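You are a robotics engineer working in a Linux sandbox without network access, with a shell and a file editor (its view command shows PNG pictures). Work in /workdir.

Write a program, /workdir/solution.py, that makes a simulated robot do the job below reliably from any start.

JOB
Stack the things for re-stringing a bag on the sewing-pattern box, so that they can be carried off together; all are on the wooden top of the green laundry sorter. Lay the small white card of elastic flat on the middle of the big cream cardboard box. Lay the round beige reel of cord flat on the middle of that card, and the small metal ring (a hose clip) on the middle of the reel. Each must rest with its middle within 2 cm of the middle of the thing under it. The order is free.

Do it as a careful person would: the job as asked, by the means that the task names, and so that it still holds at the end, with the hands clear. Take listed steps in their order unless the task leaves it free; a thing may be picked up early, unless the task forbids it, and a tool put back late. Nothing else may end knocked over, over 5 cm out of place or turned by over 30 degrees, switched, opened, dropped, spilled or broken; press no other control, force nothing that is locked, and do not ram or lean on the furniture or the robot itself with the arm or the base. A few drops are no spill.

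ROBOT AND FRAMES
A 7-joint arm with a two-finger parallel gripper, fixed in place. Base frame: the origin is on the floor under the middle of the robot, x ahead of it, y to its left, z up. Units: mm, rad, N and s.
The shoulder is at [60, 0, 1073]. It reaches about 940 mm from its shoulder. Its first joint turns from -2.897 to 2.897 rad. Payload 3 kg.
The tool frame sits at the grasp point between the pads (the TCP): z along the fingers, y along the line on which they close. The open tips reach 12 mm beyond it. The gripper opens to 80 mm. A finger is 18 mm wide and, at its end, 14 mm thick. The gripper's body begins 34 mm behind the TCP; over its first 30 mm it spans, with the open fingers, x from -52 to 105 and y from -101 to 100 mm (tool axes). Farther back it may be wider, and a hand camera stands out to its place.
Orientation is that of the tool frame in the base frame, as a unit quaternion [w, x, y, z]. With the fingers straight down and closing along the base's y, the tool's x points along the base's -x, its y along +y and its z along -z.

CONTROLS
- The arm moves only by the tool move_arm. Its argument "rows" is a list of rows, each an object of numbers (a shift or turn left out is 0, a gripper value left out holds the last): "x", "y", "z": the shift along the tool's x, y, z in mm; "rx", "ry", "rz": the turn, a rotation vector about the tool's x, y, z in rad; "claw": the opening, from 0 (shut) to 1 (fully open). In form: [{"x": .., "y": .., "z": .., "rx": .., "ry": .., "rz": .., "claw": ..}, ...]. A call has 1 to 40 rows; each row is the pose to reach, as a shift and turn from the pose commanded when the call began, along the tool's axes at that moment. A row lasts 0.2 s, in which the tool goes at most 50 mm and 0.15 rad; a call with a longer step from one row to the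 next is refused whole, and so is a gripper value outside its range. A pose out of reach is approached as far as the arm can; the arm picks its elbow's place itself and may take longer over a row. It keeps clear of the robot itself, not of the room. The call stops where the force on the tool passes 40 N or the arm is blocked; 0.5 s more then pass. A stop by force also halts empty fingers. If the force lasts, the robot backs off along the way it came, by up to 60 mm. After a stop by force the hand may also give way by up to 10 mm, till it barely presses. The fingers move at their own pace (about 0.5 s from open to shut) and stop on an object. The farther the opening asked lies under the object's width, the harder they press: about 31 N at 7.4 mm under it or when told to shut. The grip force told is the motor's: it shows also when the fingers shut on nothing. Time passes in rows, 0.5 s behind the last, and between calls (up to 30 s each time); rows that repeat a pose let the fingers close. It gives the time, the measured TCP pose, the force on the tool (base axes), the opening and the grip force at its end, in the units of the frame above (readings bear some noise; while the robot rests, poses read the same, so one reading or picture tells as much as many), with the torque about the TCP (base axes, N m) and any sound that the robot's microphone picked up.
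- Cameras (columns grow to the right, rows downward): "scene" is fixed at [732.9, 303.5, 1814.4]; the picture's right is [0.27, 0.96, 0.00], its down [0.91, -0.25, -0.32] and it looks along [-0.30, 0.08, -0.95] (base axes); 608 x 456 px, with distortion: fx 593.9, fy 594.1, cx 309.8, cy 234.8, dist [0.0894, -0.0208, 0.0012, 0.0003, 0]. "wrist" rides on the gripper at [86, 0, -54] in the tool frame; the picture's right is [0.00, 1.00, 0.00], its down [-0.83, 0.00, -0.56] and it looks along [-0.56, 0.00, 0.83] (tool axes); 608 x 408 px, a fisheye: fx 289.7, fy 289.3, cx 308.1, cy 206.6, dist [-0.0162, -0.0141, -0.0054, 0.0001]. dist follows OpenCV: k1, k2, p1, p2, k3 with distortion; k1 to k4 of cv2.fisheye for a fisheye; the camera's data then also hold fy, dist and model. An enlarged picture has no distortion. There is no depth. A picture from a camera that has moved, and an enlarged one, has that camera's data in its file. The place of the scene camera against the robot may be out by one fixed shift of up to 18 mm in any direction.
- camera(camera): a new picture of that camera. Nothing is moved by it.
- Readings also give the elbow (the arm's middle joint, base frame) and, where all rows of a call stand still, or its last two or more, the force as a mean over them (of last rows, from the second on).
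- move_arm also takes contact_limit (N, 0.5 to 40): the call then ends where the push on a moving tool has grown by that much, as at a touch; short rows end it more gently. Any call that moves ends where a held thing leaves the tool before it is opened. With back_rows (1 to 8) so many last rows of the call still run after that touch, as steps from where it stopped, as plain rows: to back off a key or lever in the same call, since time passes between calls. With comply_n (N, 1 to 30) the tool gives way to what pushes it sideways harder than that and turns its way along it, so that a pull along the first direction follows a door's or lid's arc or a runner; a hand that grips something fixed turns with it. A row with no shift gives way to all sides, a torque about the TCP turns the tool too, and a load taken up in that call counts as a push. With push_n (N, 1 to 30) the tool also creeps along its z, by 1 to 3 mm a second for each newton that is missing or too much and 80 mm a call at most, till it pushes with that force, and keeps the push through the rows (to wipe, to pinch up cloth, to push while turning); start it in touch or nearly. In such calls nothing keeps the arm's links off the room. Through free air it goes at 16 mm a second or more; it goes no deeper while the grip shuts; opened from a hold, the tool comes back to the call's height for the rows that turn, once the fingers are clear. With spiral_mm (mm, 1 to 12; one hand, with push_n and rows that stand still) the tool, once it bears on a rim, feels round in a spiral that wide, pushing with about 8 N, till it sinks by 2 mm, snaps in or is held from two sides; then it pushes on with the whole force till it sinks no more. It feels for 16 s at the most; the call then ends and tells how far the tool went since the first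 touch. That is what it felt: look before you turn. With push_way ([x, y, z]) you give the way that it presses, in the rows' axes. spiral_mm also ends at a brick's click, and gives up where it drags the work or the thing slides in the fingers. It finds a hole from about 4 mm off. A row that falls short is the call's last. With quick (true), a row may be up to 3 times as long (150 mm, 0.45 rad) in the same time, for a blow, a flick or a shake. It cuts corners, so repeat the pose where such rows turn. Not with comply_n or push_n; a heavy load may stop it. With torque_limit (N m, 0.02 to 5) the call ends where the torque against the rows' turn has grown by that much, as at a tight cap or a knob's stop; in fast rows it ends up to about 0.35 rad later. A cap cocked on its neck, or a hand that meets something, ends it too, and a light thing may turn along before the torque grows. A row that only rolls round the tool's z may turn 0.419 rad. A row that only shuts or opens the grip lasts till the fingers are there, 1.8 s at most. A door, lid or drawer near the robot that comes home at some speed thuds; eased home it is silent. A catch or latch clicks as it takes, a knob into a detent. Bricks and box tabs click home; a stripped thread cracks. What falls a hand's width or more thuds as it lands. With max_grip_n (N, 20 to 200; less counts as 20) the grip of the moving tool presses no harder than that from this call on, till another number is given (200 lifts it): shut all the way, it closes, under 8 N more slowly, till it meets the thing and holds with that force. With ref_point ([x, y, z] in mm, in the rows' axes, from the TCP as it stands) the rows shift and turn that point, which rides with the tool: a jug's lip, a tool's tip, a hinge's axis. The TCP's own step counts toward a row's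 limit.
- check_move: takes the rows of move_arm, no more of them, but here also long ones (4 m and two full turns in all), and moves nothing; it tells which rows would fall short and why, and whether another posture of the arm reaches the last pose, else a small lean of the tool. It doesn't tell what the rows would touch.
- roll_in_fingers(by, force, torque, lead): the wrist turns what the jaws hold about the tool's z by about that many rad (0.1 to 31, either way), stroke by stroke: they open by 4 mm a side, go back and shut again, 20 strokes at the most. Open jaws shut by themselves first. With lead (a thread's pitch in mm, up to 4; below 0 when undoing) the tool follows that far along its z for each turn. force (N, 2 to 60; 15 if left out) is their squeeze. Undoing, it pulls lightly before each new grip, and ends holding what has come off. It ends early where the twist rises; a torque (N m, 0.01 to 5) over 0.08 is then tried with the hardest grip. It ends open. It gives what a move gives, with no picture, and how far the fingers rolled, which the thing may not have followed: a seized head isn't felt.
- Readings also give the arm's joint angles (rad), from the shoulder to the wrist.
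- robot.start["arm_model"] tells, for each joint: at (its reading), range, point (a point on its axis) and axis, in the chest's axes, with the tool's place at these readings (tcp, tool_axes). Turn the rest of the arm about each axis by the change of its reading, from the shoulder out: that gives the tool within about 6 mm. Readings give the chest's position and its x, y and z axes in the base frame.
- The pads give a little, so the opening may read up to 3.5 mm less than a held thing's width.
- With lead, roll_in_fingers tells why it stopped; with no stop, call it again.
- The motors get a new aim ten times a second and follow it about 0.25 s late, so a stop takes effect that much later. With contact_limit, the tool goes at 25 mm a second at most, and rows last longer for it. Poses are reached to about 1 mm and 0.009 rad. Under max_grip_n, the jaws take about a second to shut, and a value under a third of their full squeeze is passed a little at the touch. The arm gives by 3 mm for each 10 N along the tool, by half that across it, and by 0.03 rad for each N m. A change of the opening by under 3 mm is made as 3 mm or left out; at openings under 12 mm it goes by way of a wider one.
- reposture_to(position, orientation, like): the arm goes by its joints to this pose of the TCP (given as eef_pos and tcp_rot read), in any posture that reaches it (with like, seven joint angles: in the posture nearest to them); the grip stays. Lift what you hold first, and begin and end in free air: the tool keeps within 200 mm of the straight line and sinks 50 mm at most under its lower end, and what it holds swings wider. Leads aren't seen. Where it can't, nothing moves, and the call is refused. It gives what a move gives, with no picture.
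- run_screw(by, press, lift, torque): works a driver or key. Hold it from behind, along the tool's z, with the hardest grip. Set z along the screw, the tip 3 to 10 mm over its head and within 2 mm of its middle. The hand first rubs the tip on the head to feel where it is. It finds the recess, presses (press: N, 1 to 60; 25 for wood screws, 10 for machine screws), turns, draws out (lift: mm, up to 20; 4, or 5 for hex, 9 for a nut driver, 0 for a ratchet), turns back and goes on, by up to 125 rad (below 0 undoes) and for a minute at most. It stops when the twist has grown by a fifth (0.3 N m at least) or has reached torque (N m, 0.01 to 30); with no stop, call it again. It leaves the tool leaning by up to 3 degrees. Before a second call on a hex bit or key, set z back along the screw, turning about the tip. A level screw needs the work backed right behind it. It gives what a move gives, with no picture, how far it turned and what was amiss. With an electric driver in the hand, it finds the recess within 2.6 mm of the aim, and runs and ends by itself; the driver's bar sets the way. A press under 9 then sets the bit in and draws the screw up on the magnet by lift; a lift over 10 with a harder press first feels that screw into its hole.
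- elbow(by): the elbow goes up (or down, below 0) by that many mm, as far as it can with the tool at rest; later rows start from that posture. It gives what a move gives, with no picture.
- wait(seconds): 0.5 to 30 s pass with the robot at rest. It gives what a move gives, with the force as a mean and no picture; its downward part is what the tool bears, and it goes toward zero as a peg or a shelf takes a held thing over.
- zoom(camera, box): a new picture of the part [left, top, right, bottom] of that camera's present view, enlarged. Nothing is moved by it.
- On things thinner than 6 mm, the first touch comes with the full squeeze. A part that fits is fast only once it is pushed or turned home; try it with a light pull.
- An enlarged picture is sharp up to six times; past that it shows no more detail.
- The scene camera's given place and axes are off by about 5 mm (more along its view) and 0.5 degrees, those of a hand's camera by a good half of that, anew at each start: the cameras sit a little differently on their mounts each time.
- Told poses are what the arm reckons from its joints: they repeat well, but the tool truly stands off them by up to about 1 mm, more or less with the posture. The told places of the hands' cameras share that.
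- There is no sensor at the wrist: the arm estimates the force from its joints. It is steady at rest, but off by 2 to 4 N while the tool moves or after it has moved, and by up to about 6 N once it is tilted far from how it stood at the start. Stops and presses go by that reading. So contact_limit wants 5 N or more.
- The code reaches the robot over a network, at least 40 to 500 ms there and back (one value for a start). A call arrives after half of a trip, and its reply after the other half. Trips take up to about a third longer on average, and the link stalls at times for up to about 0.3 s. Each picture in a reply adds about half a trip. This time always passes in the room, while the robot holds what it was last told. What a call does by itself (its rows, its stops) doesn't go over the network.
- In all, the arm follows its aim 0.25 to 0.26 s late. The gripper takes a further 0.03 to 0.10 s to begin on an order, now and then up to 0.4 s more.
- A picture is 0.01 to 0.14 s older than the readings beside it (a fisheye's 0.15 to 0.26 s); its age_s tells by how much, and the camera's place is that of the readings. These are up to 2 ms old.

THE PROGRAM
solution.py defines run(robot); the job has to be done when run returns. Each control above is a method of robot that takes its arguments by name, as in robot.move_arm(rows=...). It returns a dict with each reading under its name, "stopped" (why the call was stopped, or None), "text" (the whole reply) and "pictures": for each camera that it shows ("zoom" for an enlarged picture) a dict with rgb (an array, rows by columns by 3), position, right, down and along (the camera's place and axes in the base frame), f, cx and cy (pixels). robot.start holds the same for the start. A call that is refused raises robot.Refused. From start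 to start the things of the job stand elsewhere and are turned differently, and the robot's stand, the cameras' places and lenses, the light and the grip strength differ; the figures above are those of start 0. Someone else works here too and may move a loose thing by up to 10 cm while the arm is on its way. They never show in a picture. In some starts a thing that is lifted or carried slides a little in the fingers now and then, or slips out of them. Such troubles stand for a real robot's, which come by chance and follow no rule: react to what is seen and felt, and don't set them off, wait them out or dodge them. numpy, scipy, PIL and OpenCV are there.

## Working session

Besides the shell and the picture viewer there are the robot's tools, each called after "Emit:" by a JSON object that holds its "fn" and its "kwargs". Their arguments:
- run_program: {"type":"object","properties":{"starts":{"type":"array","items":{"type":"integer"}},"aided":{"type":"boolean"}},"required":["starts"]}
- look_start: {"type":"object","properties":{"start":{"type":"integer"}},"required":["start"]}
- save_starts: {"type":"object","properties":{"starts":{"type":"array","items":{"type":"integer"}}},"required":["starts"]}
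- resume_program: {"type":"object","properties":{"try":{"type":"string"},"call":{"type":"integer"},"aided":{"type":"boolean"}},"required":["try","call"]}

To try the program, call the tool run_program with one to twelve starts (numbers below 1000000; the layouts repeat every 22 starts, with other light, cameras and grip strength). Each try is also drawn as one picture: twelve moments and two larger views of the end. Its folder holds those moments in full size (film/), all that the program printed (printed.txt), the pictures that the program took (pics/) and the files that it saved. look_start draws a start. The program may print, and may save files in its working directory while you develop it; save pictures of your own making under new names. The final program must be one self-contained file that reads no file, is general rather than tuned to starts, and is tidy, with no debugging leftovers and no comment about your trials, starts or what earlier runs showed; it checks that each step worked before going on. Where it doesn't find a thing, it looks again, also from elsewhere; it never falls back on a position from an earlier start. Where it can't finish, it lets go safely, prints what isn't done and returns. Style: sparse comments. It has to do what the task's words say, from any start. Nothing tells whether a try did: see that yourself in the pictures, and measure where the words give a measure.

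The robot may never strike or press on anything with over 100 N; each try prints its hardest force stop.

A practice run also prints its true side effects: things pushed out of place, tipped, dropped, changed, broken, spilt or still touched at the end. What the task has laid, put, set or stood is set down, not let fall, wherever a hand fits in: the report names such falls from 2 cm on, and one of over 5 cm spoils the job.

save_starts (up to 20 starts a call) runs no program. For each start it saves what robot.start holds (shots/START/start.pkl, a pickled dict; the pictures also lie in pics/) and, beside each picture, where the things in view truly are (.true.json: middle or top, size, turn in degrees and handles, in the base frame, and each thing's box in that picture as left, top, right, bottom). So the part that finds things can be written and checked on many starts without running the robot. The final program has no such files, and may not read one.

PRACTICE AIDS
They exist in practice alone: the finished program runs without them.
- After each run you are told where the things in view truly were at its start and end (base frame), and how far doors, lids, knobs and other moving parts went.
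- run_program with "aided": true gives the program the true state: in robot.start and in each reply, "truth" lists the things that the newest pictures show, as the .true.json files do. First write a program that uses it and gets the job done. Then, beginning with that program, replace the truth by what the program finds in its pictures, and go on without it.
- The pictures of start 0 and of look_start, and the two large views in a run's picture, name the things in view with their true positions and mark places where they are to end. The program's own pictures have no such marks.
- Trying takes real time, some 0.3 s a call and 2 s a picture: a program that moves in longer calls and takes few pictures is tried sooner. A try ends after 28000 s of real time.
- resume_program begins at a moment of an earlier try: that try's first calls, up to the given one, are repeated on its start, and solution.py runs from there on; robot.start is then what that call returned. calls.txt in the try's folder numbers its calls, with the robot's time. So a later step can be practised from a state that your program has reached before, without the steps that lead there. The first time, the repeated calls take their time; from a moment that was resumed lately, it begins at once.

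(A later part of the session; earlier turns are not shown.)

Emit:
{"fn": "run_program", "kwargs": {"starts": [231,232,233,234,235,236,237,238,239,240,241]}}

```text
start 231: the program ran to its end; ended at 137 s after 77 calls; force stops 0; side effects: none; picture: runs/036_start231/film.png
truly, at the start (base frame, mm): elastic card middle [583.0, 240.0, 873.0], turned 45.0 degrees; pattern box middle [501.0, 600.0, 903.0], turned 54.0 degrees; cord reel middle [335.0, 404.0, 878.0], turned -144.0 degrees; large hose clip middle [619.0, 463.0, 872.0], turned 91.0 degrees; colour catcher box middle [765.0, 257.0, 948.0], turned -45.0 degrees
truly, at the end (base frame, mm): elastic card middle [501.0, 599.0, 943.0], turned 85.0 degrees; pattern box middle [501.0, 600.0, 903.0], turned 54.0 degrees; cord reel middle [501.0, 598.0, 958.0], turned -143.0 degrees; large hose clip middle [501.0, 597.0, 972.0], turned 72.0 degrees; coin middle [224.0, 740.0, 877.0], turned 155.0 degrees; door key middle [202.0, 745.0, 880.0], turned 105.0 degrees; trinket dish middle [202.0, 745.0, 880.0], turned 75.0 degrees; coin middle [185.0, 729.0, 877.0], turned 75.0 degrees; coin middle [191.0, 765.0, 879.0], turned 114.0 degrees; colour catcher box middle [765.0, 257.0, 948.0], turned -45.0 degrees; colour catcher box middle [806.0, 296.0, 948.0], turned -43.0 degrees
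truly, parts that move: sorter middle drawer slides from 0 (shut) to 257 (open) mm: 0 at the start, 0 to 0 on the way, 0 at the end; sorter left drawer slides from 0 (shut) to 257 (open) mm: 0 at the start, 0 to 0 on the way, 0 at the end; sorter right drawer slides from 0 (shut) to 257 (open) mm: 0 at the start, 0 to 0 on the way, 0 at the end
Done: the card, the reel and the hose clip are stacked on the box.

start 232: the program ran to its end; ended at 153 s after 76 calls; force stops 0; side effects: none; picture: runs/036_start232/film.png
truly, at the start (base frame, mm): elastic card middle [465.0, 394.0, 873.0], turned 45.0 degrees; pattern box middle [581.0, 576.0, 903.0], turned 97.0 degrees; cord reel middle [141.0, 691.0, 878.0], turned -68.0 degrees; large hose clip middle [397.0, 484.0, 872.0], turned -110.0 degrees; colour catcher box middle [765.0, 327.0, 948.0], turned -45.0 degrees
truly, at the end (base frame, mm): elastic card middle [581.0, 576.0, 943.0], turned 45.0 degrees; pattern box middle [581.0, 576.0, 903.0], turned 97.0 degrees; cord reel middle [581.0, 575.0, 958.0], turned -68.0 degrees; large hose clip middle [581.0, 574.0, 972.0], turned -104.0 degrees; colour catcher box middle [765.0, 327.0, 948.0], turned -45.0 degrees; colour catcher box middle [806.0, 366.0, 948.0], turned -43.0 degrees
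truly, parts that move: sorter middle drawer slides from 0 (shut) to 257 (open) mm: 0 at the start, 0 to 0 on the way, 0 at the end; sorter left drawer slides from 0 (shut) to 257 (open) mm: 0 at the start, 0 to 0 on the way, 0 at the end; sorter right drawer slides from 0 (shut) to 257 (open) mm: 0 at the start, 0 to 0 on the way, 0 at the end
Done: the card, the reel and the hose clip are stacked on the box.

start 233: the program ran to its end; ended at 161 s after 90 calls; force stops 0; side effects: none; picture: runs/036_start233/film.png
truly, at the start (base frame, mm): elastic card middle [729.0, 233.0, 873.0], turned 45.0 degrees; pattern box middle [535.0, 506.0, 903.0], turned 38.0 degrees; cord reel middle [361.0, 541.0, 878.0], turned -58.0 degrees; large hose clip middle [792.0, 263.0, 872.0], turned 25.0 degrees
truly, at the end (base frame, mm): elastic card middle [533.0, 507.0, 943.0], turned 46.0 degrees; pattern box middle [535.0, 506.0, 903.0], turned 38.0 degrees; cord reel middle [535.0, 508.0, 958.0], turned -58.0 degrees; large hose clip middle [535.0, 506.0, 972.0], turned 23.0 degrees; coin middle [381.0, 723.0, 877.0], turned 155.0 degrees; door key middle [360.0, 729.0, 880.0], turned 105.0 degrees; coin middle [343.0, 713.0, 877.0], turned 75.0 degrees; trinket dish middle [360.0, 729.0, 880.0], turned 75.0 degrees; coin middle [348.0, 749.0, 879.0], turned 114.0 degrees; colour catcher box middle [836.0, 327.0, 948.0], turned -45.0 degrees; colour catcher box middle [877.0, 366.0, 948.0], turned -43.0 degrees
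truly, parts that move: sorter middle drawer slides from 0 (shut) to 257 (open) mm: 0 at the start, 0 to 0 on the way, 0 at the end; sorter left drawer slides from 0 (shut) to 257 (open) mm: 0 at the start, 0 to 0 on the way, 0 at the end; sorter right drawer slides from 0 (shut) to 257 (open) mm: 0 at the start, 0 to 0 on the way, 0 at the end
Trying again: the card of elastic does not show where it was.
Done: the card, the reel and the hose clip are stacked on the box.

start 234: the program ran to its end; ended at 290 s after 129 calls; force stops 0; side effects: none; picture: runs/036_start234/film.png
truly, at the start (base frame, mm): elastic card middle [750.0, 330.0, 873.0], turned 45.0 degrees; pattern box middle [595.0, 517.0, 903.0], turned -44.0 degrees; cord reel middle [437.0, 445.0, 878.0], turned -12.0 degrees; large hose clip middle [671.0, 387.0, 872.0], turned 98.0 degrees; sorter middle drawer middle [548.0, 336.0, 751.0], slid to 0.0 (shut 0.0, open 257.0)
truly, at the end (base frame, mm): elastic card middle [595.0, 516.0, 943.0], turned 85.0 degrees; pattern box middle [595.0, 517.0, 903.0], turned -44.0 degrees; cord reel middle [596.0, 517.0, 958.0], turned -14.0 degrees; large hose clip middle [602.0, 515.0, 972.0], turned -27.0 degrees; coin middle [365.0, 691.0, 877.0], turned 155.0 degrees; door key middle [343.0, 697.0, 880.0], turned 105.0 degrees; trinket dish middle [343.0, 697.0, 880.0], turned 75.0 degrees; coin middle [326.0, 680.0, 877.0], turned 75.0 degrees; colour catcher box middle [800.0, 221.0, 948.0], turned -45.0 degrees; colour catcher box middle [842.0, 260.0, 948.0], turned -43.0 degrees; coin middle [331.0, 716.0, 879.0], turned 114.0 degrees
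truly, parts that move: sorter middle drawer slides from 0 (shut) to 257 (open) mm: 0 at the start, 0 to 0 on the way, 0 at the end; sorter left drawer slides from 0 (shut) to 257 (open) mm: 0 at the start, 0 to 0 on the way, 0 at the end; sorter right drawer slides from 0 (shut) to 257 (open) mm: 0 at the start, 0 to 0 on the way, 0 at the end
Trying again: the reel of cord is not in the fingers.
Trying again: the hose clip does not show where it was.
Done: the card, the reel and the hose clip are stacked on the box.

start 235: the program ran to its end; ended at 145 s after 78 calls; force stops 0; side effects: none; picture: runs/036_start235/film.png
truly, at the start (base frame, mm): elastic card middle [495.0, 389.0, 873.0], turned 45.0 degrees; pattern box middle [562.0, 636.0, 903.0], turned -146.0 degrees; cord reel middle [439.0, 491.0, 878.0], turned 3.0 degrees; large hose clip middle [578.0, 409.0, 872.0], turned 143.0 degrees
truly, at the end (base frame, mm): elastic card middle [563.0, 634.0, 943.0], turned 125.0 degrees; pattern box middle [562.0, 636.0, 903.0], turned -146.0 degrees; cord reel middle [562.0, 636.0, 958.0], turned 3.0 degrees; large hose clip middle [562.0, 636.0, 972.0], turned -149.0 degrees; sorter middle drawer middle [548.0, 477.0, 751.0], slid to 0.0 (shut 0.0, open 257.0); coin middle [348.0, 815.0, 877.0], turned 155.0 degrees; door key middle [326.0, 821.0, 880.0], turned 105.0 degrees; coin middle [309.0, 805.0, 877.0], turned 75.0 degrees; trinket dish middle [326.0, 821.0, 880.0], turned 75.0 degrees; coin middle [315.0, 841.0, 879.0], turned 114.0 degrees; colour catcher box middle [800.0, 363.0, 948.0], turned -45.0 degrees; colour catcher box middle [842.0, 401.0, 948.0], turned -43.0 degrees
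truly, parts that move: sorter middle drawer slides from 0 (shut) to 257 (open) mm: 0 at the start, 0 to 0 on the way, 0 at the end; sorter left drawer slides from 0 (shut) to 257 (open) mm: 0 at the start, 0 to 0 on the way, 0 at the end; sorter right drawer slides from 0 (shut) to 257 (open) mm: 0 at the start, 0 to 0 on the way, 0 at the end
Done: the card, the reel and the hose clip are stacked on the box.

start 236: the program ran to its end; ended at 149 s after 85 calls; force stops 0; side effects: none; picture: runs/036_start236/film.png
truly, at the start (base frame, mm): elastic card middle [625.0, 387.0, 873.0], turned 45.0 degrees; pattern box middle [459.0, 463.0, 903.0], turned 62.0 degrees; cord reel middle [431.0, 686.0, 878.0], turned 68.0 degrees; large hose clip middle [596.0, 259.0, 872.0], turned 54.0 degrees; first airer arm middle [664.0, -394.0, 1142.0], turned to 0.0 degrees (shut 0.0, open 100.0)
truly, at the end (base frame, mm): elastic card middle [459.0, 465.0, 943.0], turned 45.0 degrees; pattern box middle [459.0, 463.0, 903.0], turned 62.0 degrees; cord reel middle [460.0, 466.0, 958.0], turned 52.0 degrees; large hose clip middle [460.0, 465.0, 972.0], turned 56.0 degrees; colour catcher box middle [765.0, 327.0, 948.0], turned -45.0 degrees; coin middle [307.0, 727.0, 877.0], turned 155.0 degrees; coin middle [268.0, 717.0, 877.0], turned 75.0 degrees; door key middle [285.0, 733.0, 880.0], turned 105.0 degrees; trinket dish middle [285.0, 733.0, 880.0], turned 75.0 degrees; colour catcher box middle [806.0, 366.0, 948.0], turned -43.0 degrees; coin middle [274.0, 753.0, 879.0], turned 114.0 degrees
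truly, parts that move: first airer arm turns from 0 (shut) to 100 (open) degrees: 0 at the start, 0 to 0 on the way, 0 at the end; sorter middle drawer slides from 0 (shut) to 257 (open) mm: 0 at the start, 0 to 0 on the way, 0 at the end; sorter right drawer slides from 0 (shut) to 257 (open) mm: 0 at the start, 0 to 0 on the way, 0 at the end; sorter left drawer slides from 0 (shut) to 257 (open) mm: 0 at the start, 0 to 0 on the way, 0 at the end
Done: the card, the reel and the hose clip are stacked on the box.

start 237: the program ran to its end; ended at 208 s after 116 calls; force stops 0; side effects: none; picture: runs/036_start237/film.png
truly, at the start (base frame, mm): elastic card middle [688.0, 200.0, 873.0], turned 45.0 degrees; pattern box middle [542.0, 606.0, 903.0], turned -153.0 degrees; cord reel middle [367.0, 496.0, 878.0], turned 19.0 degrees; large hose clip middle [661.0, 368.0, 872.0], turned 16.0 degrees
truly, at the end (base frame, mm): elastic card middle [542.0, 604.0, 943.0], turned 117.0 degrees; pattern box middle [542.0, 606.0, 903.0], turned -153.0 degrees; cord reel middle [543.0, 605.0, 958.0], turned 12.0 degrees; large hose clip middle [542.0, 608.0, 972.0], turned 16.0 degrees; coin middle [379.0, 776.0, 877.0], turned 155.0 degrees; door key middle [357.0, 781.0, 880.0], turned 105.0 degrees; coin middle [340.0, 765.0, 877.0], turned 75.0 degrees; trinket dish middle [357.0, 781.0, 880.0], turned 75.0 degrees; coin middle [346.0, 801.0, 879.0], turned 114.0 degrees; sorter left drawer middle [284.0, 671.0, 751.0], slid to 0.0 (shut 0.0, open 257.0); colour catcher box middle [800.0, 292.0, 948.0], turned -45.0 degrees; colour catcher box middle [842.0, 331.0, 948.0], turned -43.0 degrees
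truly, parts that move: sorter middle drawer slides from 0 (shut) to 257 (open) mm: 0 at the start, 0 to 0 on the way, 0 at the end; sorter left drawer slides from 0 (shut) to 257 (open) mm: 0 at the start, 0 to 0 on the way, 0 at the end; sorter right drawer slides from 0 (shut) to 257 (open) mm: 0 at the start, 0 to 0 on the way, 0 at the end
Trying again: the reel of cord is not in the fingers.
Trying again: the reel of cord is not in the fingers.
Done: the card, the reel and the hose clip are stacked on the box.

start 238: the program ran to its end; ended at 283 s after 121 calls; force stops 0; side effects: none; picture: runs/036_start238/film.png
truly, at the start (base frame, mm): elastic card middle [493.0, 199.0, 873.0], turned 45.0 degrees; pattern box middle [378.0, 568.0, 903.0], turned -123.0 degrees; cord reel middle [263.0, 351.0, 878.0], turned 152.0 degrees; large hose clip middle [619.0, 426.0, 872.0], turned 91.0 degrees; coin middle [106.0, 667.0, 877.0], turned 75.0 degrees; coin middle [145.0, 677.0, 877.0], turned 155.0 degrees; door key middle [123.0, 683.0, 880.0], turned 105.0 degrees; trinket dish middle [123.0, 683.0, 880.0], turned 75.0 degrees; coin middle [112.0, 703.0, 879.0], turned 114.0 degrees; sorter middle drawer middle [336.0, 407.0, 751.0], slid to 0.0 (shut 0.0, open 257.0)
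truly, at the end (base frame, mm): elastic card middle [379.0, 568.0, 943.0], turned 46.0 degrees; pattern box middle [378.0, 569.0, 903.0], turned -123.0 degrees; cord reel middle [380.0, 569.0, 958.0], turned 152.0 degrees; large hose clip middle [380.0, 569.0, 972.0], turned 89.0 degrees; coin middle [145.0, 677.0, 877.0], turned 155.0 degrees; door key middle [123.0, 683.0, 880.0], turned 105.0 degrees; trinket dish middle [123.0, 683.0, 880.0], turned 75.0 degrees; coin middle [106.0, 667.0, 877.0], turned 75.0 degrees; coin middle [112.0, 703.0, 879.0], turned 114.0 degrees; colour catcher box middle [588.0, 292.0, 948.0], turned -45.0 degrees; colour catcher box middle [630.0, 331.0, 948.0], turned -43.0 degrees
truly, parts that move: sorter middle drawer slides from 0 (shut) to 257 (open) mm: 0 at the start, 0 to 0 on the way, 0 at the end; sorter left drawer slides from 0 (shut) to 257 (open) mm: 0 at the start, 0 to 0 on the way, 0 at the end; sorter right drawer slides from 0 (shut) to 257 (open) mm: 0 at the start, 0 to 0 on the way, 0 at the end
Done: the card, the reel and the hose clip are stacked on the box.

start 239: the program ran to its end; ended at 193 s after 96 calls; force stops 0; side effects: none; picture: runs/036_start239/film.png
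truly, at the start (base frame, mm): elastic card middle [666.0, 353.0, 873.0], turned 45.0 degrees; pattern box middle [530.0, 563.0, 903.0], turned 54.0 degrees; cord reel middle [312.0, 510.0, 878.0], turned 45.0 degrees; large hose clip middle [699.0, 495.0, 872.0], turned 141.0 degrees; coin middle [281.0, 635.0, 877.0], turned 75.0 degrees; coin middle [319.0, 645.0, 877.0], turned 155.0 degrees; door key middle [298.0, 651.0, 880.0], turned 105.0 degrees; trinket dish middle [298.0, 651.0, 880.0], turned 75.0 degrees; coin middle [286.0, 671.0, 879.0], turned 114.0 degrees
truly, at the end (base frame, mm): elastic card middle [530.0, 563.0, 943.0], turned 45.0 degrees; pattern box middle [530.0, 564.0, 903.0], turned 54.0 degrees; cord reel middle [529.0, 562.0, 958.0], turned 33.0 degrees; large hose clip middle [529.0, 562.0, 972.0], turned 143.0 degrees; coin middle [319.0, 645.0, 877.0], turned 155.0 degrees; door key middle [298.0, 651.0, 880.0], turned 105.0 degrees; trinket dish middle [298.0, 651.0, 880.0], turned 75.0 degrees; coin middle [281.0, 635.0, 877.0], turned 75.0 degrees; coin middle [286.0, 671.0, 879.0], turned 114.0 degrees; sorter middle drawer middle [583.0, 371.0, 751.0], slid to 0.0 (shut 0.0, open 257.0); sorter left drawer middle [319.0, 636.0, 751.0], slid to 0.0 (shut 0.0, open 257.0)
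truly, parts that move: sorter middle drawer slides from 0 (shut) to 257 (open) mm: 0 at the start, 0 to 0 on the way, 0 at the end; sorter left drawer slides from 0 (shut) to 257 (open) mm: 0 at the start, 0 to 0 on the way, 0 at the end; sorter right drawer slides from 0 (shut) to 257 (open) mm: 0 at the start, 0 to 0 on the way, 0 at the end
Trying again: the reel of cord is not in the fingers.
Done: the card, the reel and the hose clip are stacked on the box.

start 240: the program ran to its end; ended at 159 s after 110 calls; force stops 0; side effects: none; picture: runs/036_start240/film.png
truly, at the start (base frame, mm): elastic card middle [665.0, -282.0, 873.0], turned 0.0 degrees; pattern box middle [734.0, 41.0, 903.0], turned 81.0 degrees; cord reel middle [563.0, 190.0, 878.0], turned 0.0 degrees; large hose clip middle [922.0, -166.0, 872.0], turned -91.0 degrees; coin middle [630.0, 300.0, 877.0], turned 30.0 degrees; coin middle [664.0, 281.0, 877.0], turned 110.0 degrees; door key middle [653.0, 300.0, 880.0], turned 60.0 degrees; trinket dish middle [653.0, 300.0, 880.0], turned 30.0 degrees; coin middle [659.0, 322.0, 879.0], turned 69.0 degrees; sorter middle drawer middle [675.0, -100.0, 751.0], slid to 0.0 (shut 0.0, open 257.0)
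truly, at the end (base frame, mm): elastic card middle [736.0, 42.0, 943.0], turned 0.0 degrees; pattern box middle [734.0, 41.0, 903.0], turned 81.0 degrees; cord reel middle [736.0, 39.0, 958.0], turned 1.0 degrees; large hose clip middle [735.0, 39.0, 972.0], turned -114.0 degrees; coin middle [664.0, 281.0, 877.0], turned 110.0 degrees; door key middle [653.0, 300.0, 880.0], turned 60.0 degrees; trinket dish middle [653.0, 300.0, 880.0], turned 30.0 degrees; coin middle [630.0, 300.0, 877.0], turned 30.0 degrees; coin middle [659.0, 322.0, 879.0], turned 69.0 degrees; sorter left drawer middle [675.0, 274.0, 751.0], slid to 0.0 (shut 0.0, open 257.0); colour catcher box middle [772.0, -359.0, 948.0], turned -90.0 degrees; colour catcher box middle [829.0, -361.0, 948.0], turned -88.0 degrees
truly, parts that move: sorter middle drawer slides from 0 (shut) to 257 (open) mm: 0 at the start, 0 to 0 on the way, 0 at the end; sorter left drawer slides from 0 (shut) to 257 (open) mm: 0 at the start, 0 to 0 on the way, 0 at the end; sorter right drawer slides from 0 (shut) to 257 (open) mm: 0 at the start, 0 to 0 on the way, 0 at the end
Trying again: the hand does not fit round the hose clip.
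Trying again: the hose clip does not show where it was.
Done: the card, the reel and the hose clip are stacked on the box.

start 241: the program ran to its end; ended at 161 s after 81 calls; force stops 0; side effects: none; picture: runs/036_start241/film.png
truly, at the start (base frame, mm): elastic card middle [723.0, 396.0, 873.0], turned 45.0 degrees; pattern box middle [509.0, 690.0, 903.0], turned 49.0 degrees; cord reel middle [421.0, 511.0, 878.0], turned 122.0 degrees; large hose clip middle [658.0, 459.0, 872.0], turned 71.0 degrees
truly, at the end (base frame, mm): elastic card middle [509.0, 690.0, 943.0], turned 145.0 degrees; pattern box middle [510.0, 690.0, 903.0], turned 49.0 degrees; cord reel middle [510.0, 690.0, 958.0], turned 122.0 degrees; large hose clip middle [511.0, 690.0, 972.0], turned 79.0 degrees; coin middle [331.0, 774.0, 877.0], turned 155.0 degrees; door key middle [309.0, 780.0, 880.0], turned 105.0 degrees; trinket dish middle [309.0, 780.0, 880.0], turned 75.0 degrees; coin middle [292.0, 764.0, 877.0], turned 75.0 degrees; coin middle [298.0, 800.0, 879.0], turned 114.0 degrees; sorter left drawer middle [319.0, 706.0, 751.0], slid to 0.0 (shut 0.0, open 257.0); sorter middle drawer middle [584.0, 442.0, 751.0], slid to 0.0 (shut 0.0, open 257.0)
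truly, parts that move: sorter left drawer slides from 0 (shut) to 257 (open) mm: 0 at the start, 0 to 0 on the way, 0 at the end; sorter middle drawer slides from 0 (shut) to 257 (open) mm: 0 at the start, 0 to 0 on the way, 0 at the end; sorter right drawer slides from 0 (shut) to 257 (open) mm: 0 at the start, 0 to 0 on the way, 0 at the end
Done: the card, the reel and the hose clip are stacked on the box.
```

View /workdir/runs/036_start234/film.png

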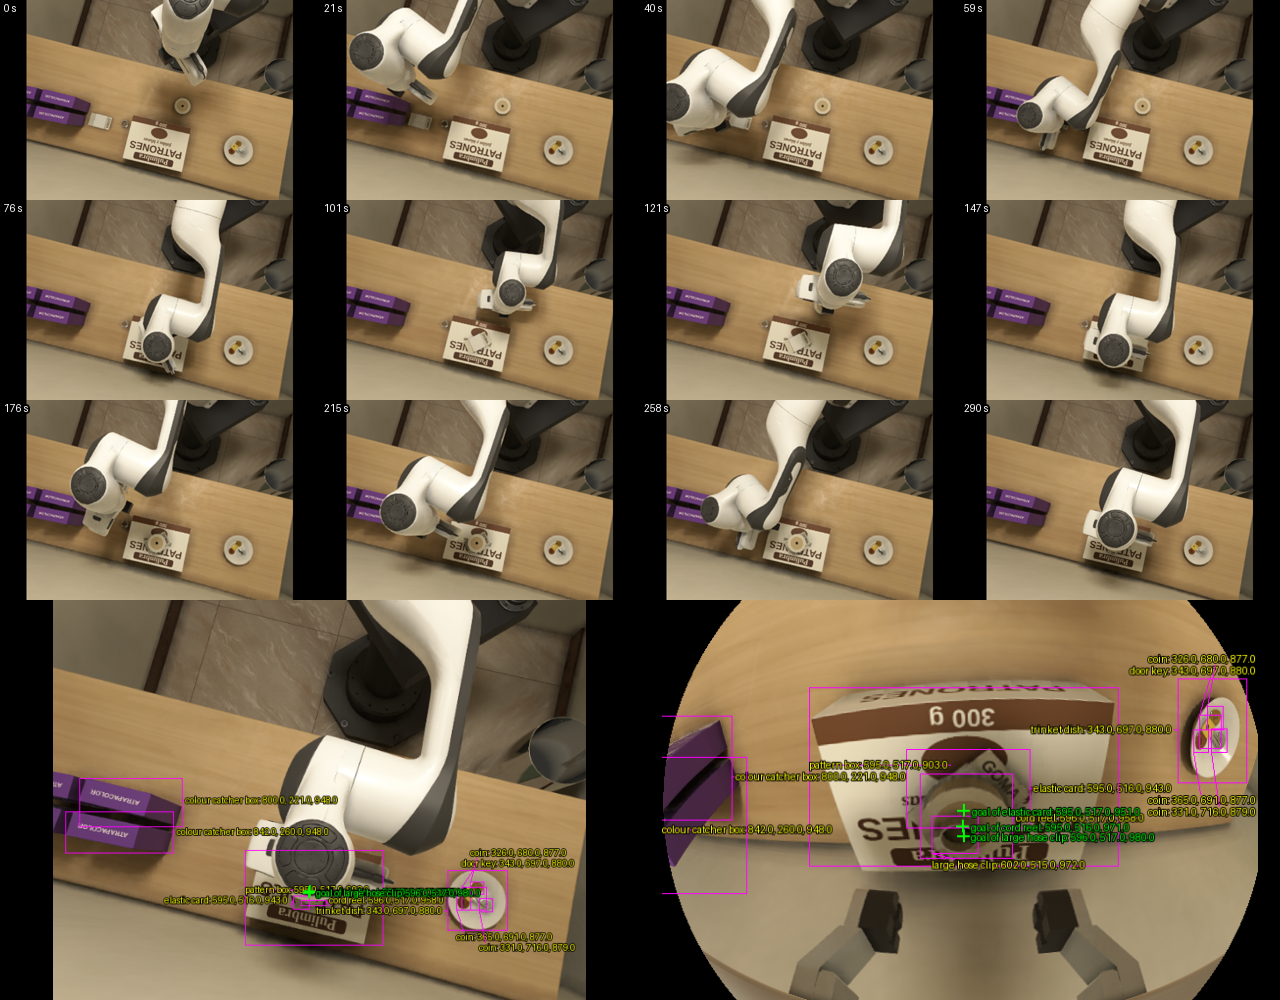

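```bash
cd /workdir && ls runs/036_start237 && head -5 runs/036_start237/calls.txt | cut -c1-400; wc -l runs/036_start237/calls.txt
```

```text
calls.txt
film
film.png
pics
printed.txt
solution.py
1 5.8 s zoom
2 9.1 s move_arm
3 9.2 s camera
4 11.9 s move_arm
5 12.1 s camera
116 runs/036_start237/calls.txt
```

```bash
cd /workdir && python3 - <<'E'
import glob,cv2,numpy as np
tiles=[]
for s in range(231,242):
    f=sorted(glob.glob(f'runs/036_start{s}/pics/*.png'))[-1]
    im=cv2.resize(cv2.imread(f),(330,330)); cv2.putText(im,str(s),(5,22),0,0.8,(0,0,255),2); tiles.append(im)
tiles.append(np.zeros_like(tiles[0]))
cv2.imwrite('ends_036.png',np.vstack([np.hstack(tiles[i:i+4]) for i in (0,4,8)]))
E
for s in 234 237 239; do echo "== $s"; awk '{printf "%s:%s:%s ", $1,$2,substr($4,1,1)}' runs/036_start$s/calls.txt; echo; ls runs/036_start$s/pics | grep png | tr '\n' ' ' | cut -c1-700; echo; done
```

```text
== 234
1:5.9:z 2:8.5:m 3:8.8:c 4:11.7:m 5:12.0:c 6:15.7:m 7:15.9:c 8:20.7:m 9:21.0:c 10:27.2:m 11:31.0:m 12:31.3:c 13:35.1:m 14:40.3:m 15:45.1:m 16:47.9:m 17:48.2:c 18:52.7:m 19:53.0:c 20:55.5:m 21:57.7:m 22:59.3:m 23:61.8:m 24:65.2:m 25:65.5:c 26:67.2:m 27:71.1:m 28:71.3:c 29:73.5:m 30:74.7:m 31:76.2:m 32:77.8:m 33:80.4:m 34:80.7:c 35:86.9:m 36:87.2:c 37:91.8:m 38:95.1:m 39:95.4:c 40:100.7:m 41:101.0:c 42:104.0:m 43:105.5:m 44:107.1:m 45:108.9:m 46:110.7:m 47:111.0:c 48:114.5:m 49:114.8:c 50:120.6:m 51:120.9:c 52:126.0:m 53:129.6:m 54:129.8:c 55:135.1:m 56:135.3:c 57:138.5:m 58:140.1:m 59:141.7:m 60:143.8:m 61:146.6:m 62:146.9:c 63:150.9:m 64:154.9:m 65:155.2:c 66:157.6:m 67:158.8:m 68:160.3:m 69:161.9:m 70:163.5:m 71:163.8:c 72:166.8:m 73:167.1:c 74:168.5:z 75:170.3:m 76:170.5:c 77:175.6:m 78:179.4:m 79:179.7:c 80:183.7:m 81:190.0:m 82:194.8:m 83:195.1:c 84:195.9:z 85:201.4:m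 86:201.7:c 87:202.1:z 88:202.6:z 89:203.1:z 90:205.1:m 91:206.9:m 92:210.7:m 93:211.0:c 94:214.8:m 95:215.0:c 96:217.0:z 97:218.8:m 98:219.1:c 99:224.3:m 100:228.2:m 101:228.4:c 102:232.5:m 103:239.3:m 104:244.2:m 105:244.4:c 106:245.3:z 107:251.0:m 108:251.3:c 109:251.7:z 110:252.2:z 111:254.4:m 112:255.9:m 113:257.5:m 114:260.0:m 115:264.2:m 116:268.4:m 117:270.0:m 118:270.2:c 119:272.0:m 120:275.3:m 121:276.9:m 122:277.2:c 123:279.0:m 124:280.2:m 125:281.7:m 126:283.3:m 127:288.3:m 128:288.6:c 129:289.4:z 
000_scene.png 000_wrist.png 001_zoom.png 004_wrist.png 007_wrist.png 009_wrist.png 012_wrist.png 016_wrist.png 024_wrist.png 026_wrist.png 035_wrist.png 039_wrist.png 046_wrist.png 049_wrist.png 053_wrist.png 056_wrist.png 063_wrist.png 066_wrist.png 069_wrist.png 073_wrist.png 075_wrist.png 083_wrist.png 087_wrist.png 094_wrist.png 096_wrist.png 097_zoom.png 099_wrist.png 103_wrist.png 108_wrist.png 109_zoom.png 112_wrist.png 113_zoom.png 114_zoom.png 115_zoom.png 119_wrist.png 122_wrist.png 123_zoom.png 125_wrist.png 129_wrist.png 134_wrist.png 135_zoom.png 137_wrist.png 138_zoom.png 139_zoom.png 148_wrist.png 153_wrist.png 160_wrist.png 161_zoom.png 

== 237
1:5.8:z 2:9.1:m 3:9.2:c 4:11.9:m 5:12.1:c 6:16.4:m 7:16.5:c 8:19.3:m 9:19.4:c 10:21.6:m 11:24.7:m 12:24.8:c 13:28.5:m 14:28.6:c 15:30.7:m 16:32.9:m 17:34.3:m 18:36.7:m 19:39.1:m 20:44.3:m 21:44.4:c 22:46.1:m 23:46.2:c 24:47.8:m 25:50.3:m 26:52.0:m 27:52.1:c 28:53.8:m 29:54.8:m 30:56.2:m 31:57.6:m 32:59.3:m 33:59.4:c 34:64.2:m 35:64.3:c 36:68.3:m 37:70.8:m 38:70.9:c 39:73.6:m 40:76.4:m 41:76.5:c 42:79.3:m 43:81.4:m 44:82.8:m 45:84.2:m 46:85.8:m 47:87.0:m 48:87.1:c 49:90.3:m 50:90.4:c 51:95.0:m 52:95.1:c 53:99.3:m 54:102.2:m 55:102.3:c 56:106.7:m 57:106.8:c 58:109.5:m 59:111.3:m 60:112.7:m 61:114.3:m 62:116.0:m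 63:117.2:m 64:117.3:c 65:120.3:m 66:120.4:c 67:125.6:m 68:125.7:c 69:129.6:m 70:132.2:m 71:132.3:c 72:136.6:m 73:136.7:c 74:139.4:m 75:141.3:m 76:142.7:m 77:144.5:m 78:147.5:m 79:147.6:c 80:150.2:m 81:153.8:m 82:153.9:c 83:155.6:m 84:156.6:m 85:158.1:m 86:159.4:m 87:160.9:m 88:161.0:c 89:164.6:m 90:164.7:c 91:165.8:z 92:167.3:m 93:167.4:c 94:171.3:m 95:174.4:m 96:174.6:c 97:174.7:z 98:180.1:m 99:180.2:c 100:180.3:z 101:182.4:m 102:184.6:m 103:186.0:m 104:188.2:m 105:191.8:m 106:191.9:c 107:193.8:m 108:197.6:m 109:197.7:c 110:200.0:m 111:201.0:m 112:203.5:m 113:204.9:m 114:206.9:m 115:207.0:c 116:207.7:z 
000_scene.png 000_wrist.png 001_zoom.png 004_wrist.png 007_wrist.png 009_wrist.png 012_wrist.png 016_wrist.png 018_wrist.png 028_wrist.png 030_wrist.png 035_wrist.png 042_wrist.png 045_wrist.png 049_wrist.png 053_wrist.png 061_wrist.png 064_wrist.png 066_wrist.png 070_wrist.png 073_wrist.png 081_wrist.png 084_wrist.png 086_wrist.png 090_wrist.png 093_wrist.png 100_wrist.png 104_wrist.png 110_wrist.png 113_wrist.png 114_zoom.png 116_wrist.png 120_wrist.png 121_zoom.png 123_wrist.png 124_zoom.png 131_wrist.png 135_wrist.png 141_wrist.png 142_zoom.png 

== 239
1:5.5:z 2:8.5:m 3:8.8:c 4:11.6:m 5:11.8:c 6:16.8:m 7:17.0:c 8:22.0:m 9:22.2:c 10:26.4:m 11:29.9:m 12:30.1:c 13:34.3:m 14:34.5:c 15:37.0:m 16:39.4:m 17:40.9:m 18:43.0:m 19:46.5:m 20:46.7:c 21:48.3:m 22:51.8:m 23:53.5:m 24:53.8:c 25:55.7:m 26:56.9:m 27:58.6:m 28:60.1:m 29:63.9:m 30:64.1:c 31:69.5:m 32:69.7:c 33:73.6:m 34:76.2:m 35:76.4:c 36:80.8:m 37:81.1:c 38:84.0:m 39:85.7:m 40:87.1:m 41:88.8:m 42:90.6:m 43:90.8:c 44:94.5:m 45:94.7:c 46:100.0:m 47:100.3:c 48:104.2:m 49:106.9:m 50:107.1:c 51:111.7:m 52:111.9:c 53:114.8:m 54:116.3:m 55:117.9:m 56:119.9:m 57:123.2:m 58:123.5:c 59:126.6:m 60:130.5:m 61:130.7:c 62:132.5:m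 63:133.6:m 64:135.2:m 65:136.7:m 66:138.0:m 67:138.2:c 68:142.6:m 69:142.8:c 70:144.3:z 71:146.6:m 72:148.6:m 73:153.7:m 74:156.4:m 75:156.7:c 76:157.3:z 77:159.2:m 78:163.5:m 79:163.8:c 80:164.1:z 81:166.2:m 82:168.1:m 83:169.7:m 84:171.9:m 85:174.8:m 86:175.0:c 87:177.1:m 88:180.7:m 89:180.9:c 90:183.0:m 91:184.1:m 92:185.7:m 93:187.2:m 94:192.0:m 95:192.2:c 96:193.0:z 
000_scene.png 000_wrist.png 001_zoom.png 004_wrist.png 007_wrist.png 010_wrist.png 013_wrist.png 017_wrist.png 019_wrist.png 027_wrist.png 033_wrist.png 041_wrist.png 044_wrist.png 048_wrist.png 050_wrist.png 058_wrist.png 060_wrist.png 063_wrist.png 067_wrist.png 069_wrist.png 077_wrist.png 081_wrist.png 088_wrist.png 090_wrist.png 091_zoom.png 098_wrist.png 099_zoom.png 102_wrist.png 103_zoom.png 110_wrist.png 114_wrist.png 121_wrist.png 122_zoom.png 
```

View /workdir/ends_036.png

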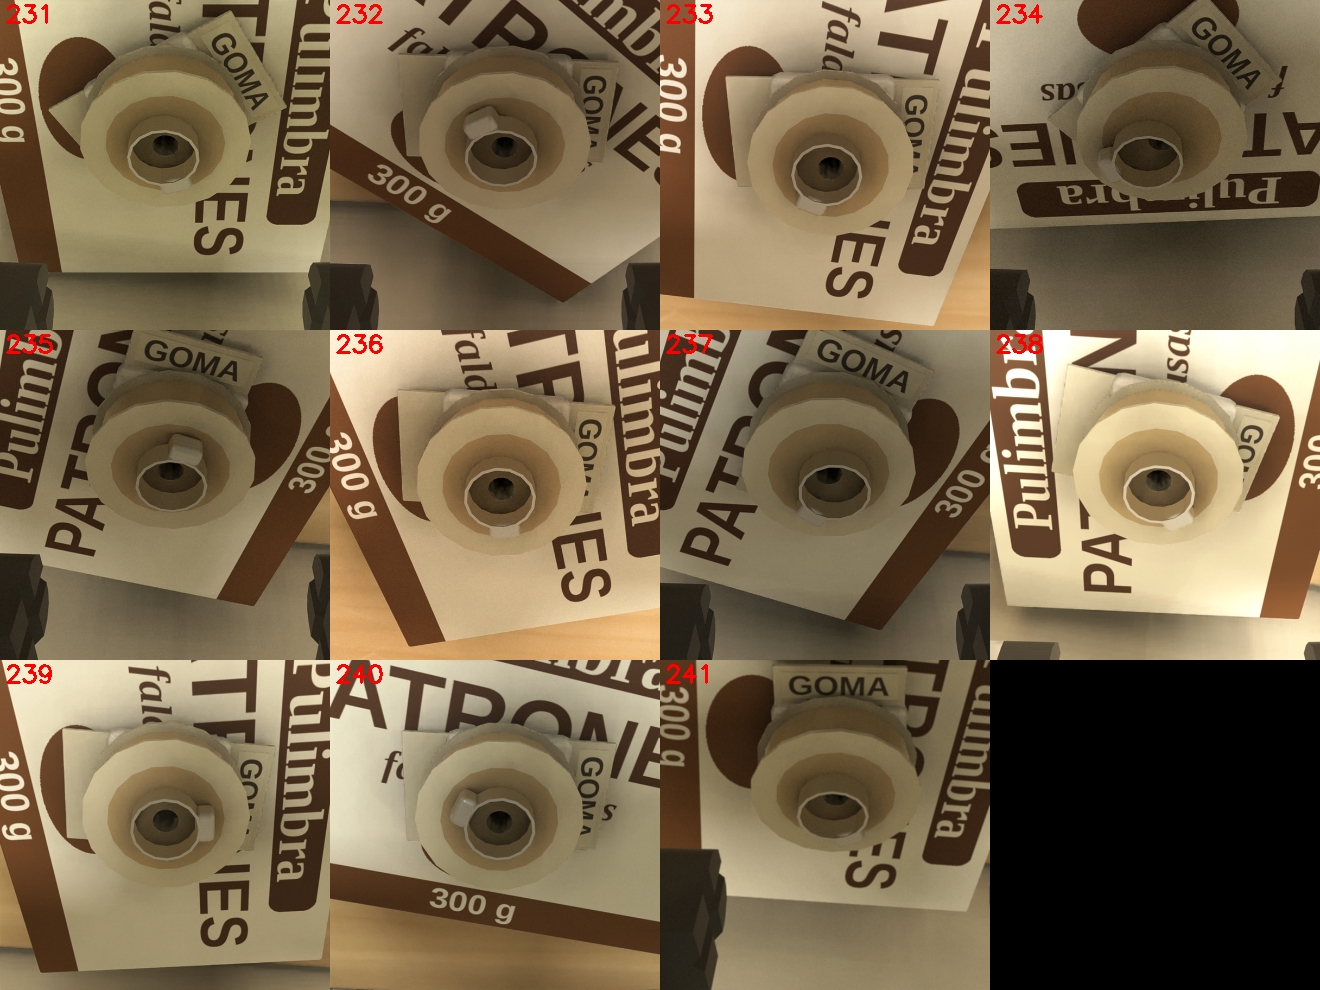

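View /workdir/runs/036_start237/film.png

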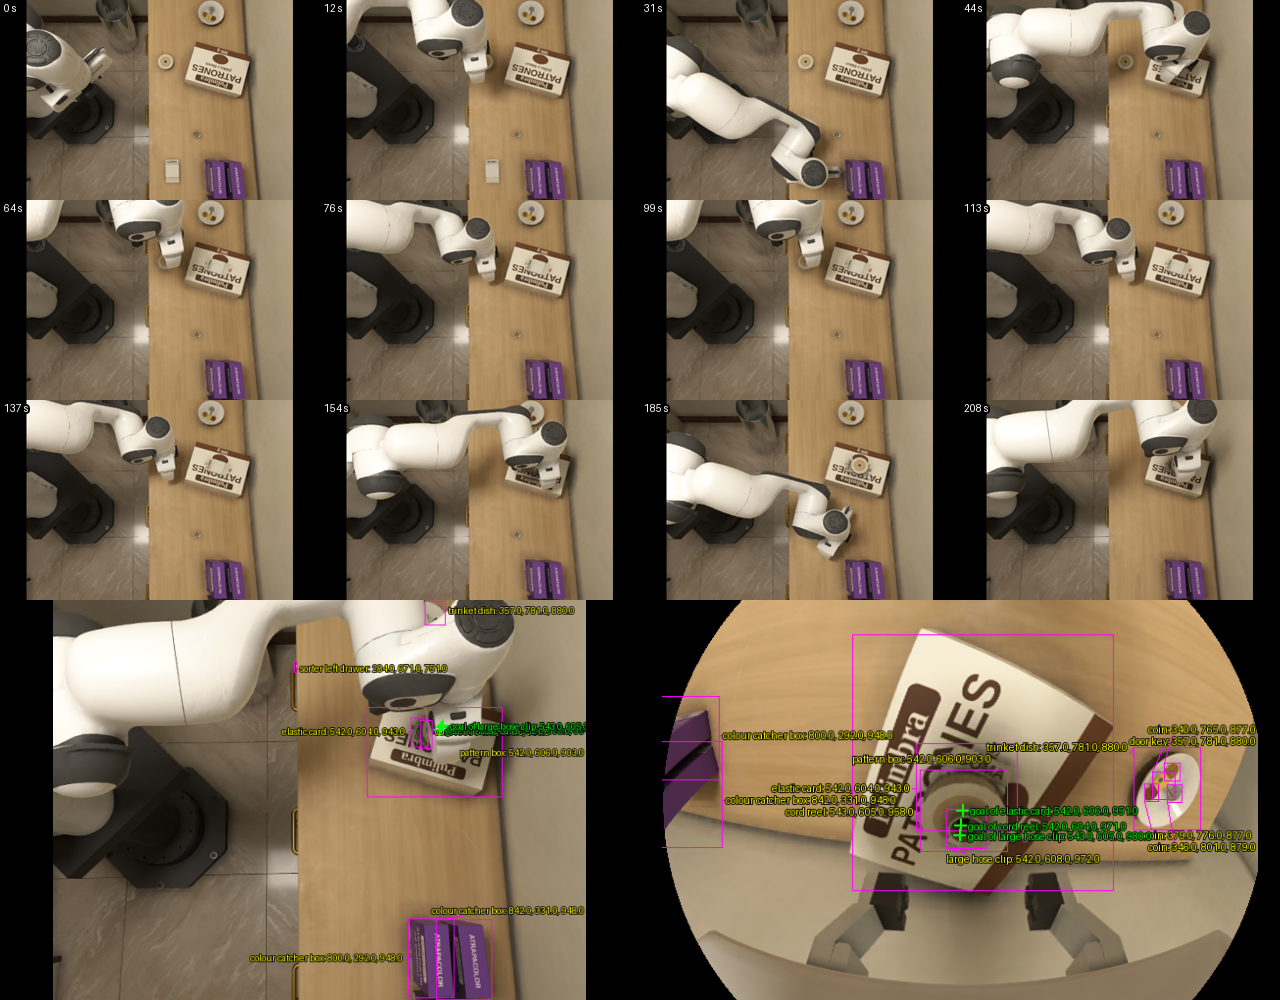

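```bash
cd /workdir && grep -H "not in the fingers" runs/*/printed.txt | sed 's/.printed.txt:Trying again://' | uniq -c | tail -50; ls runs | wc -l
```

```text
      1 runs/005_start9/printed.txt:TROUBLE the card of elastic is not in the fingers
      1 runs/007_start0 the card of elastic is not in the fingers.
      1 runs/007_start2 the reel of cord is not in the fingers.
      1 runs/008_start3 the card of elastic is not in the fingers.
      1 runs/008_start4 the card of elastic is not in the fingers.
      1 runs/008_start5 the reel of cord is not in the fingers.
      2 runs/013_start10 the card of elastic is not in the fingers.
      2 runs/013_start25 the card of elastic is not in the fingers.
      1 runs/014_start26 the card of elastic is not in the fingers.
      1 runs/014_start26 the reel of cord is not in the fingers.
      1 runs/014_start26 the hose clip is not in the fingers.
      1 runs/014_start27 the card of elastic is not in the fingers.
      1 runs/014_start27 the reel of cord is not in the fingers.
      1 runs/014_start27 the hose clip is not in the fingers.
      1 runs/014_start28 the card of elastic is not in the fingers.
      1 runs/014_start28 the reel of cord is not in the fingers.
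      1 runs/014_start28 the hose clip is not in the fingers.
      1 runs/014_start29 the card of elastic is not in the fingers.
      1 runs/014_start29 the reel of cord is not in the fingers.
      1 runs/014_start29 the hose clip is not in the fingers.
      1 runs/018_start26 the card of elastic is not in the fingers.
      1 runs/018_start26 the reel of cord is not in the fingers.
      1 runs/018_start26 the hose clip is not in the fingers.
      2 runs/018_start27 the card of elastic is not in the fingers.
      1 runs/018_start27 the reel of cord is not in the fingers.
      1 runs/018_start27 the hose clip is not in the fingers.
      1 runs/018_start30 the card of elastic is not in the fingers.
      1 runs/018_start30 the reel of cord is not in the fingers.
      1 runs/018_start30 the hose clip is not in the fingers.
      1 runs/018_start31 the card of elastic is not in the fingers.
      1 runs/018_start31 the reel of cord is not in the fingers.
      1 runs/018_start31 the card of elastic is not in the fingers.
      1 runs/018_start31 the hose clip is not in the fingers.
      1 runs/018_start32 the card of elastic is not in the fingers.
      1 runs/018_start32 the reel of cord is not in the fingers.
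      1 runs/018_start32 the hose clip is not in the fingers.
      1 runs/018_start33 the card of elastic is not in the fingers.
      1 runs/018_start33 the reel of cord is not in the fingers.
      1 runs/018_start33 the hose clip is not in the fingers.
      1 runs/021_start47 the card of elastic is not in the fingers.
      1 runs/025_start12 the reel of cord is not in the fingers.
      1 runs/026_start17 the card of elastic is not in the fingers.
      1 runs/026_start21 the card of elastic is not in the fingers.
      2 runs/032_start4 the card of elastic is not in the fingers.
      2 runs/034_start40 the card of elastic is not in the fingers.
      2 runs/035_start224 the card of elastic is not in the fingers.
      1 runs/035_start228 the reel of cord is not in the fingers.
      1 runs/036_start234 the reel of cord is not in the fingers.
      2 runs/036_start237 the reel of cord is not in the fingers.
      1 runs/036_start239 the reel of cord is not in the fingers.
111
```

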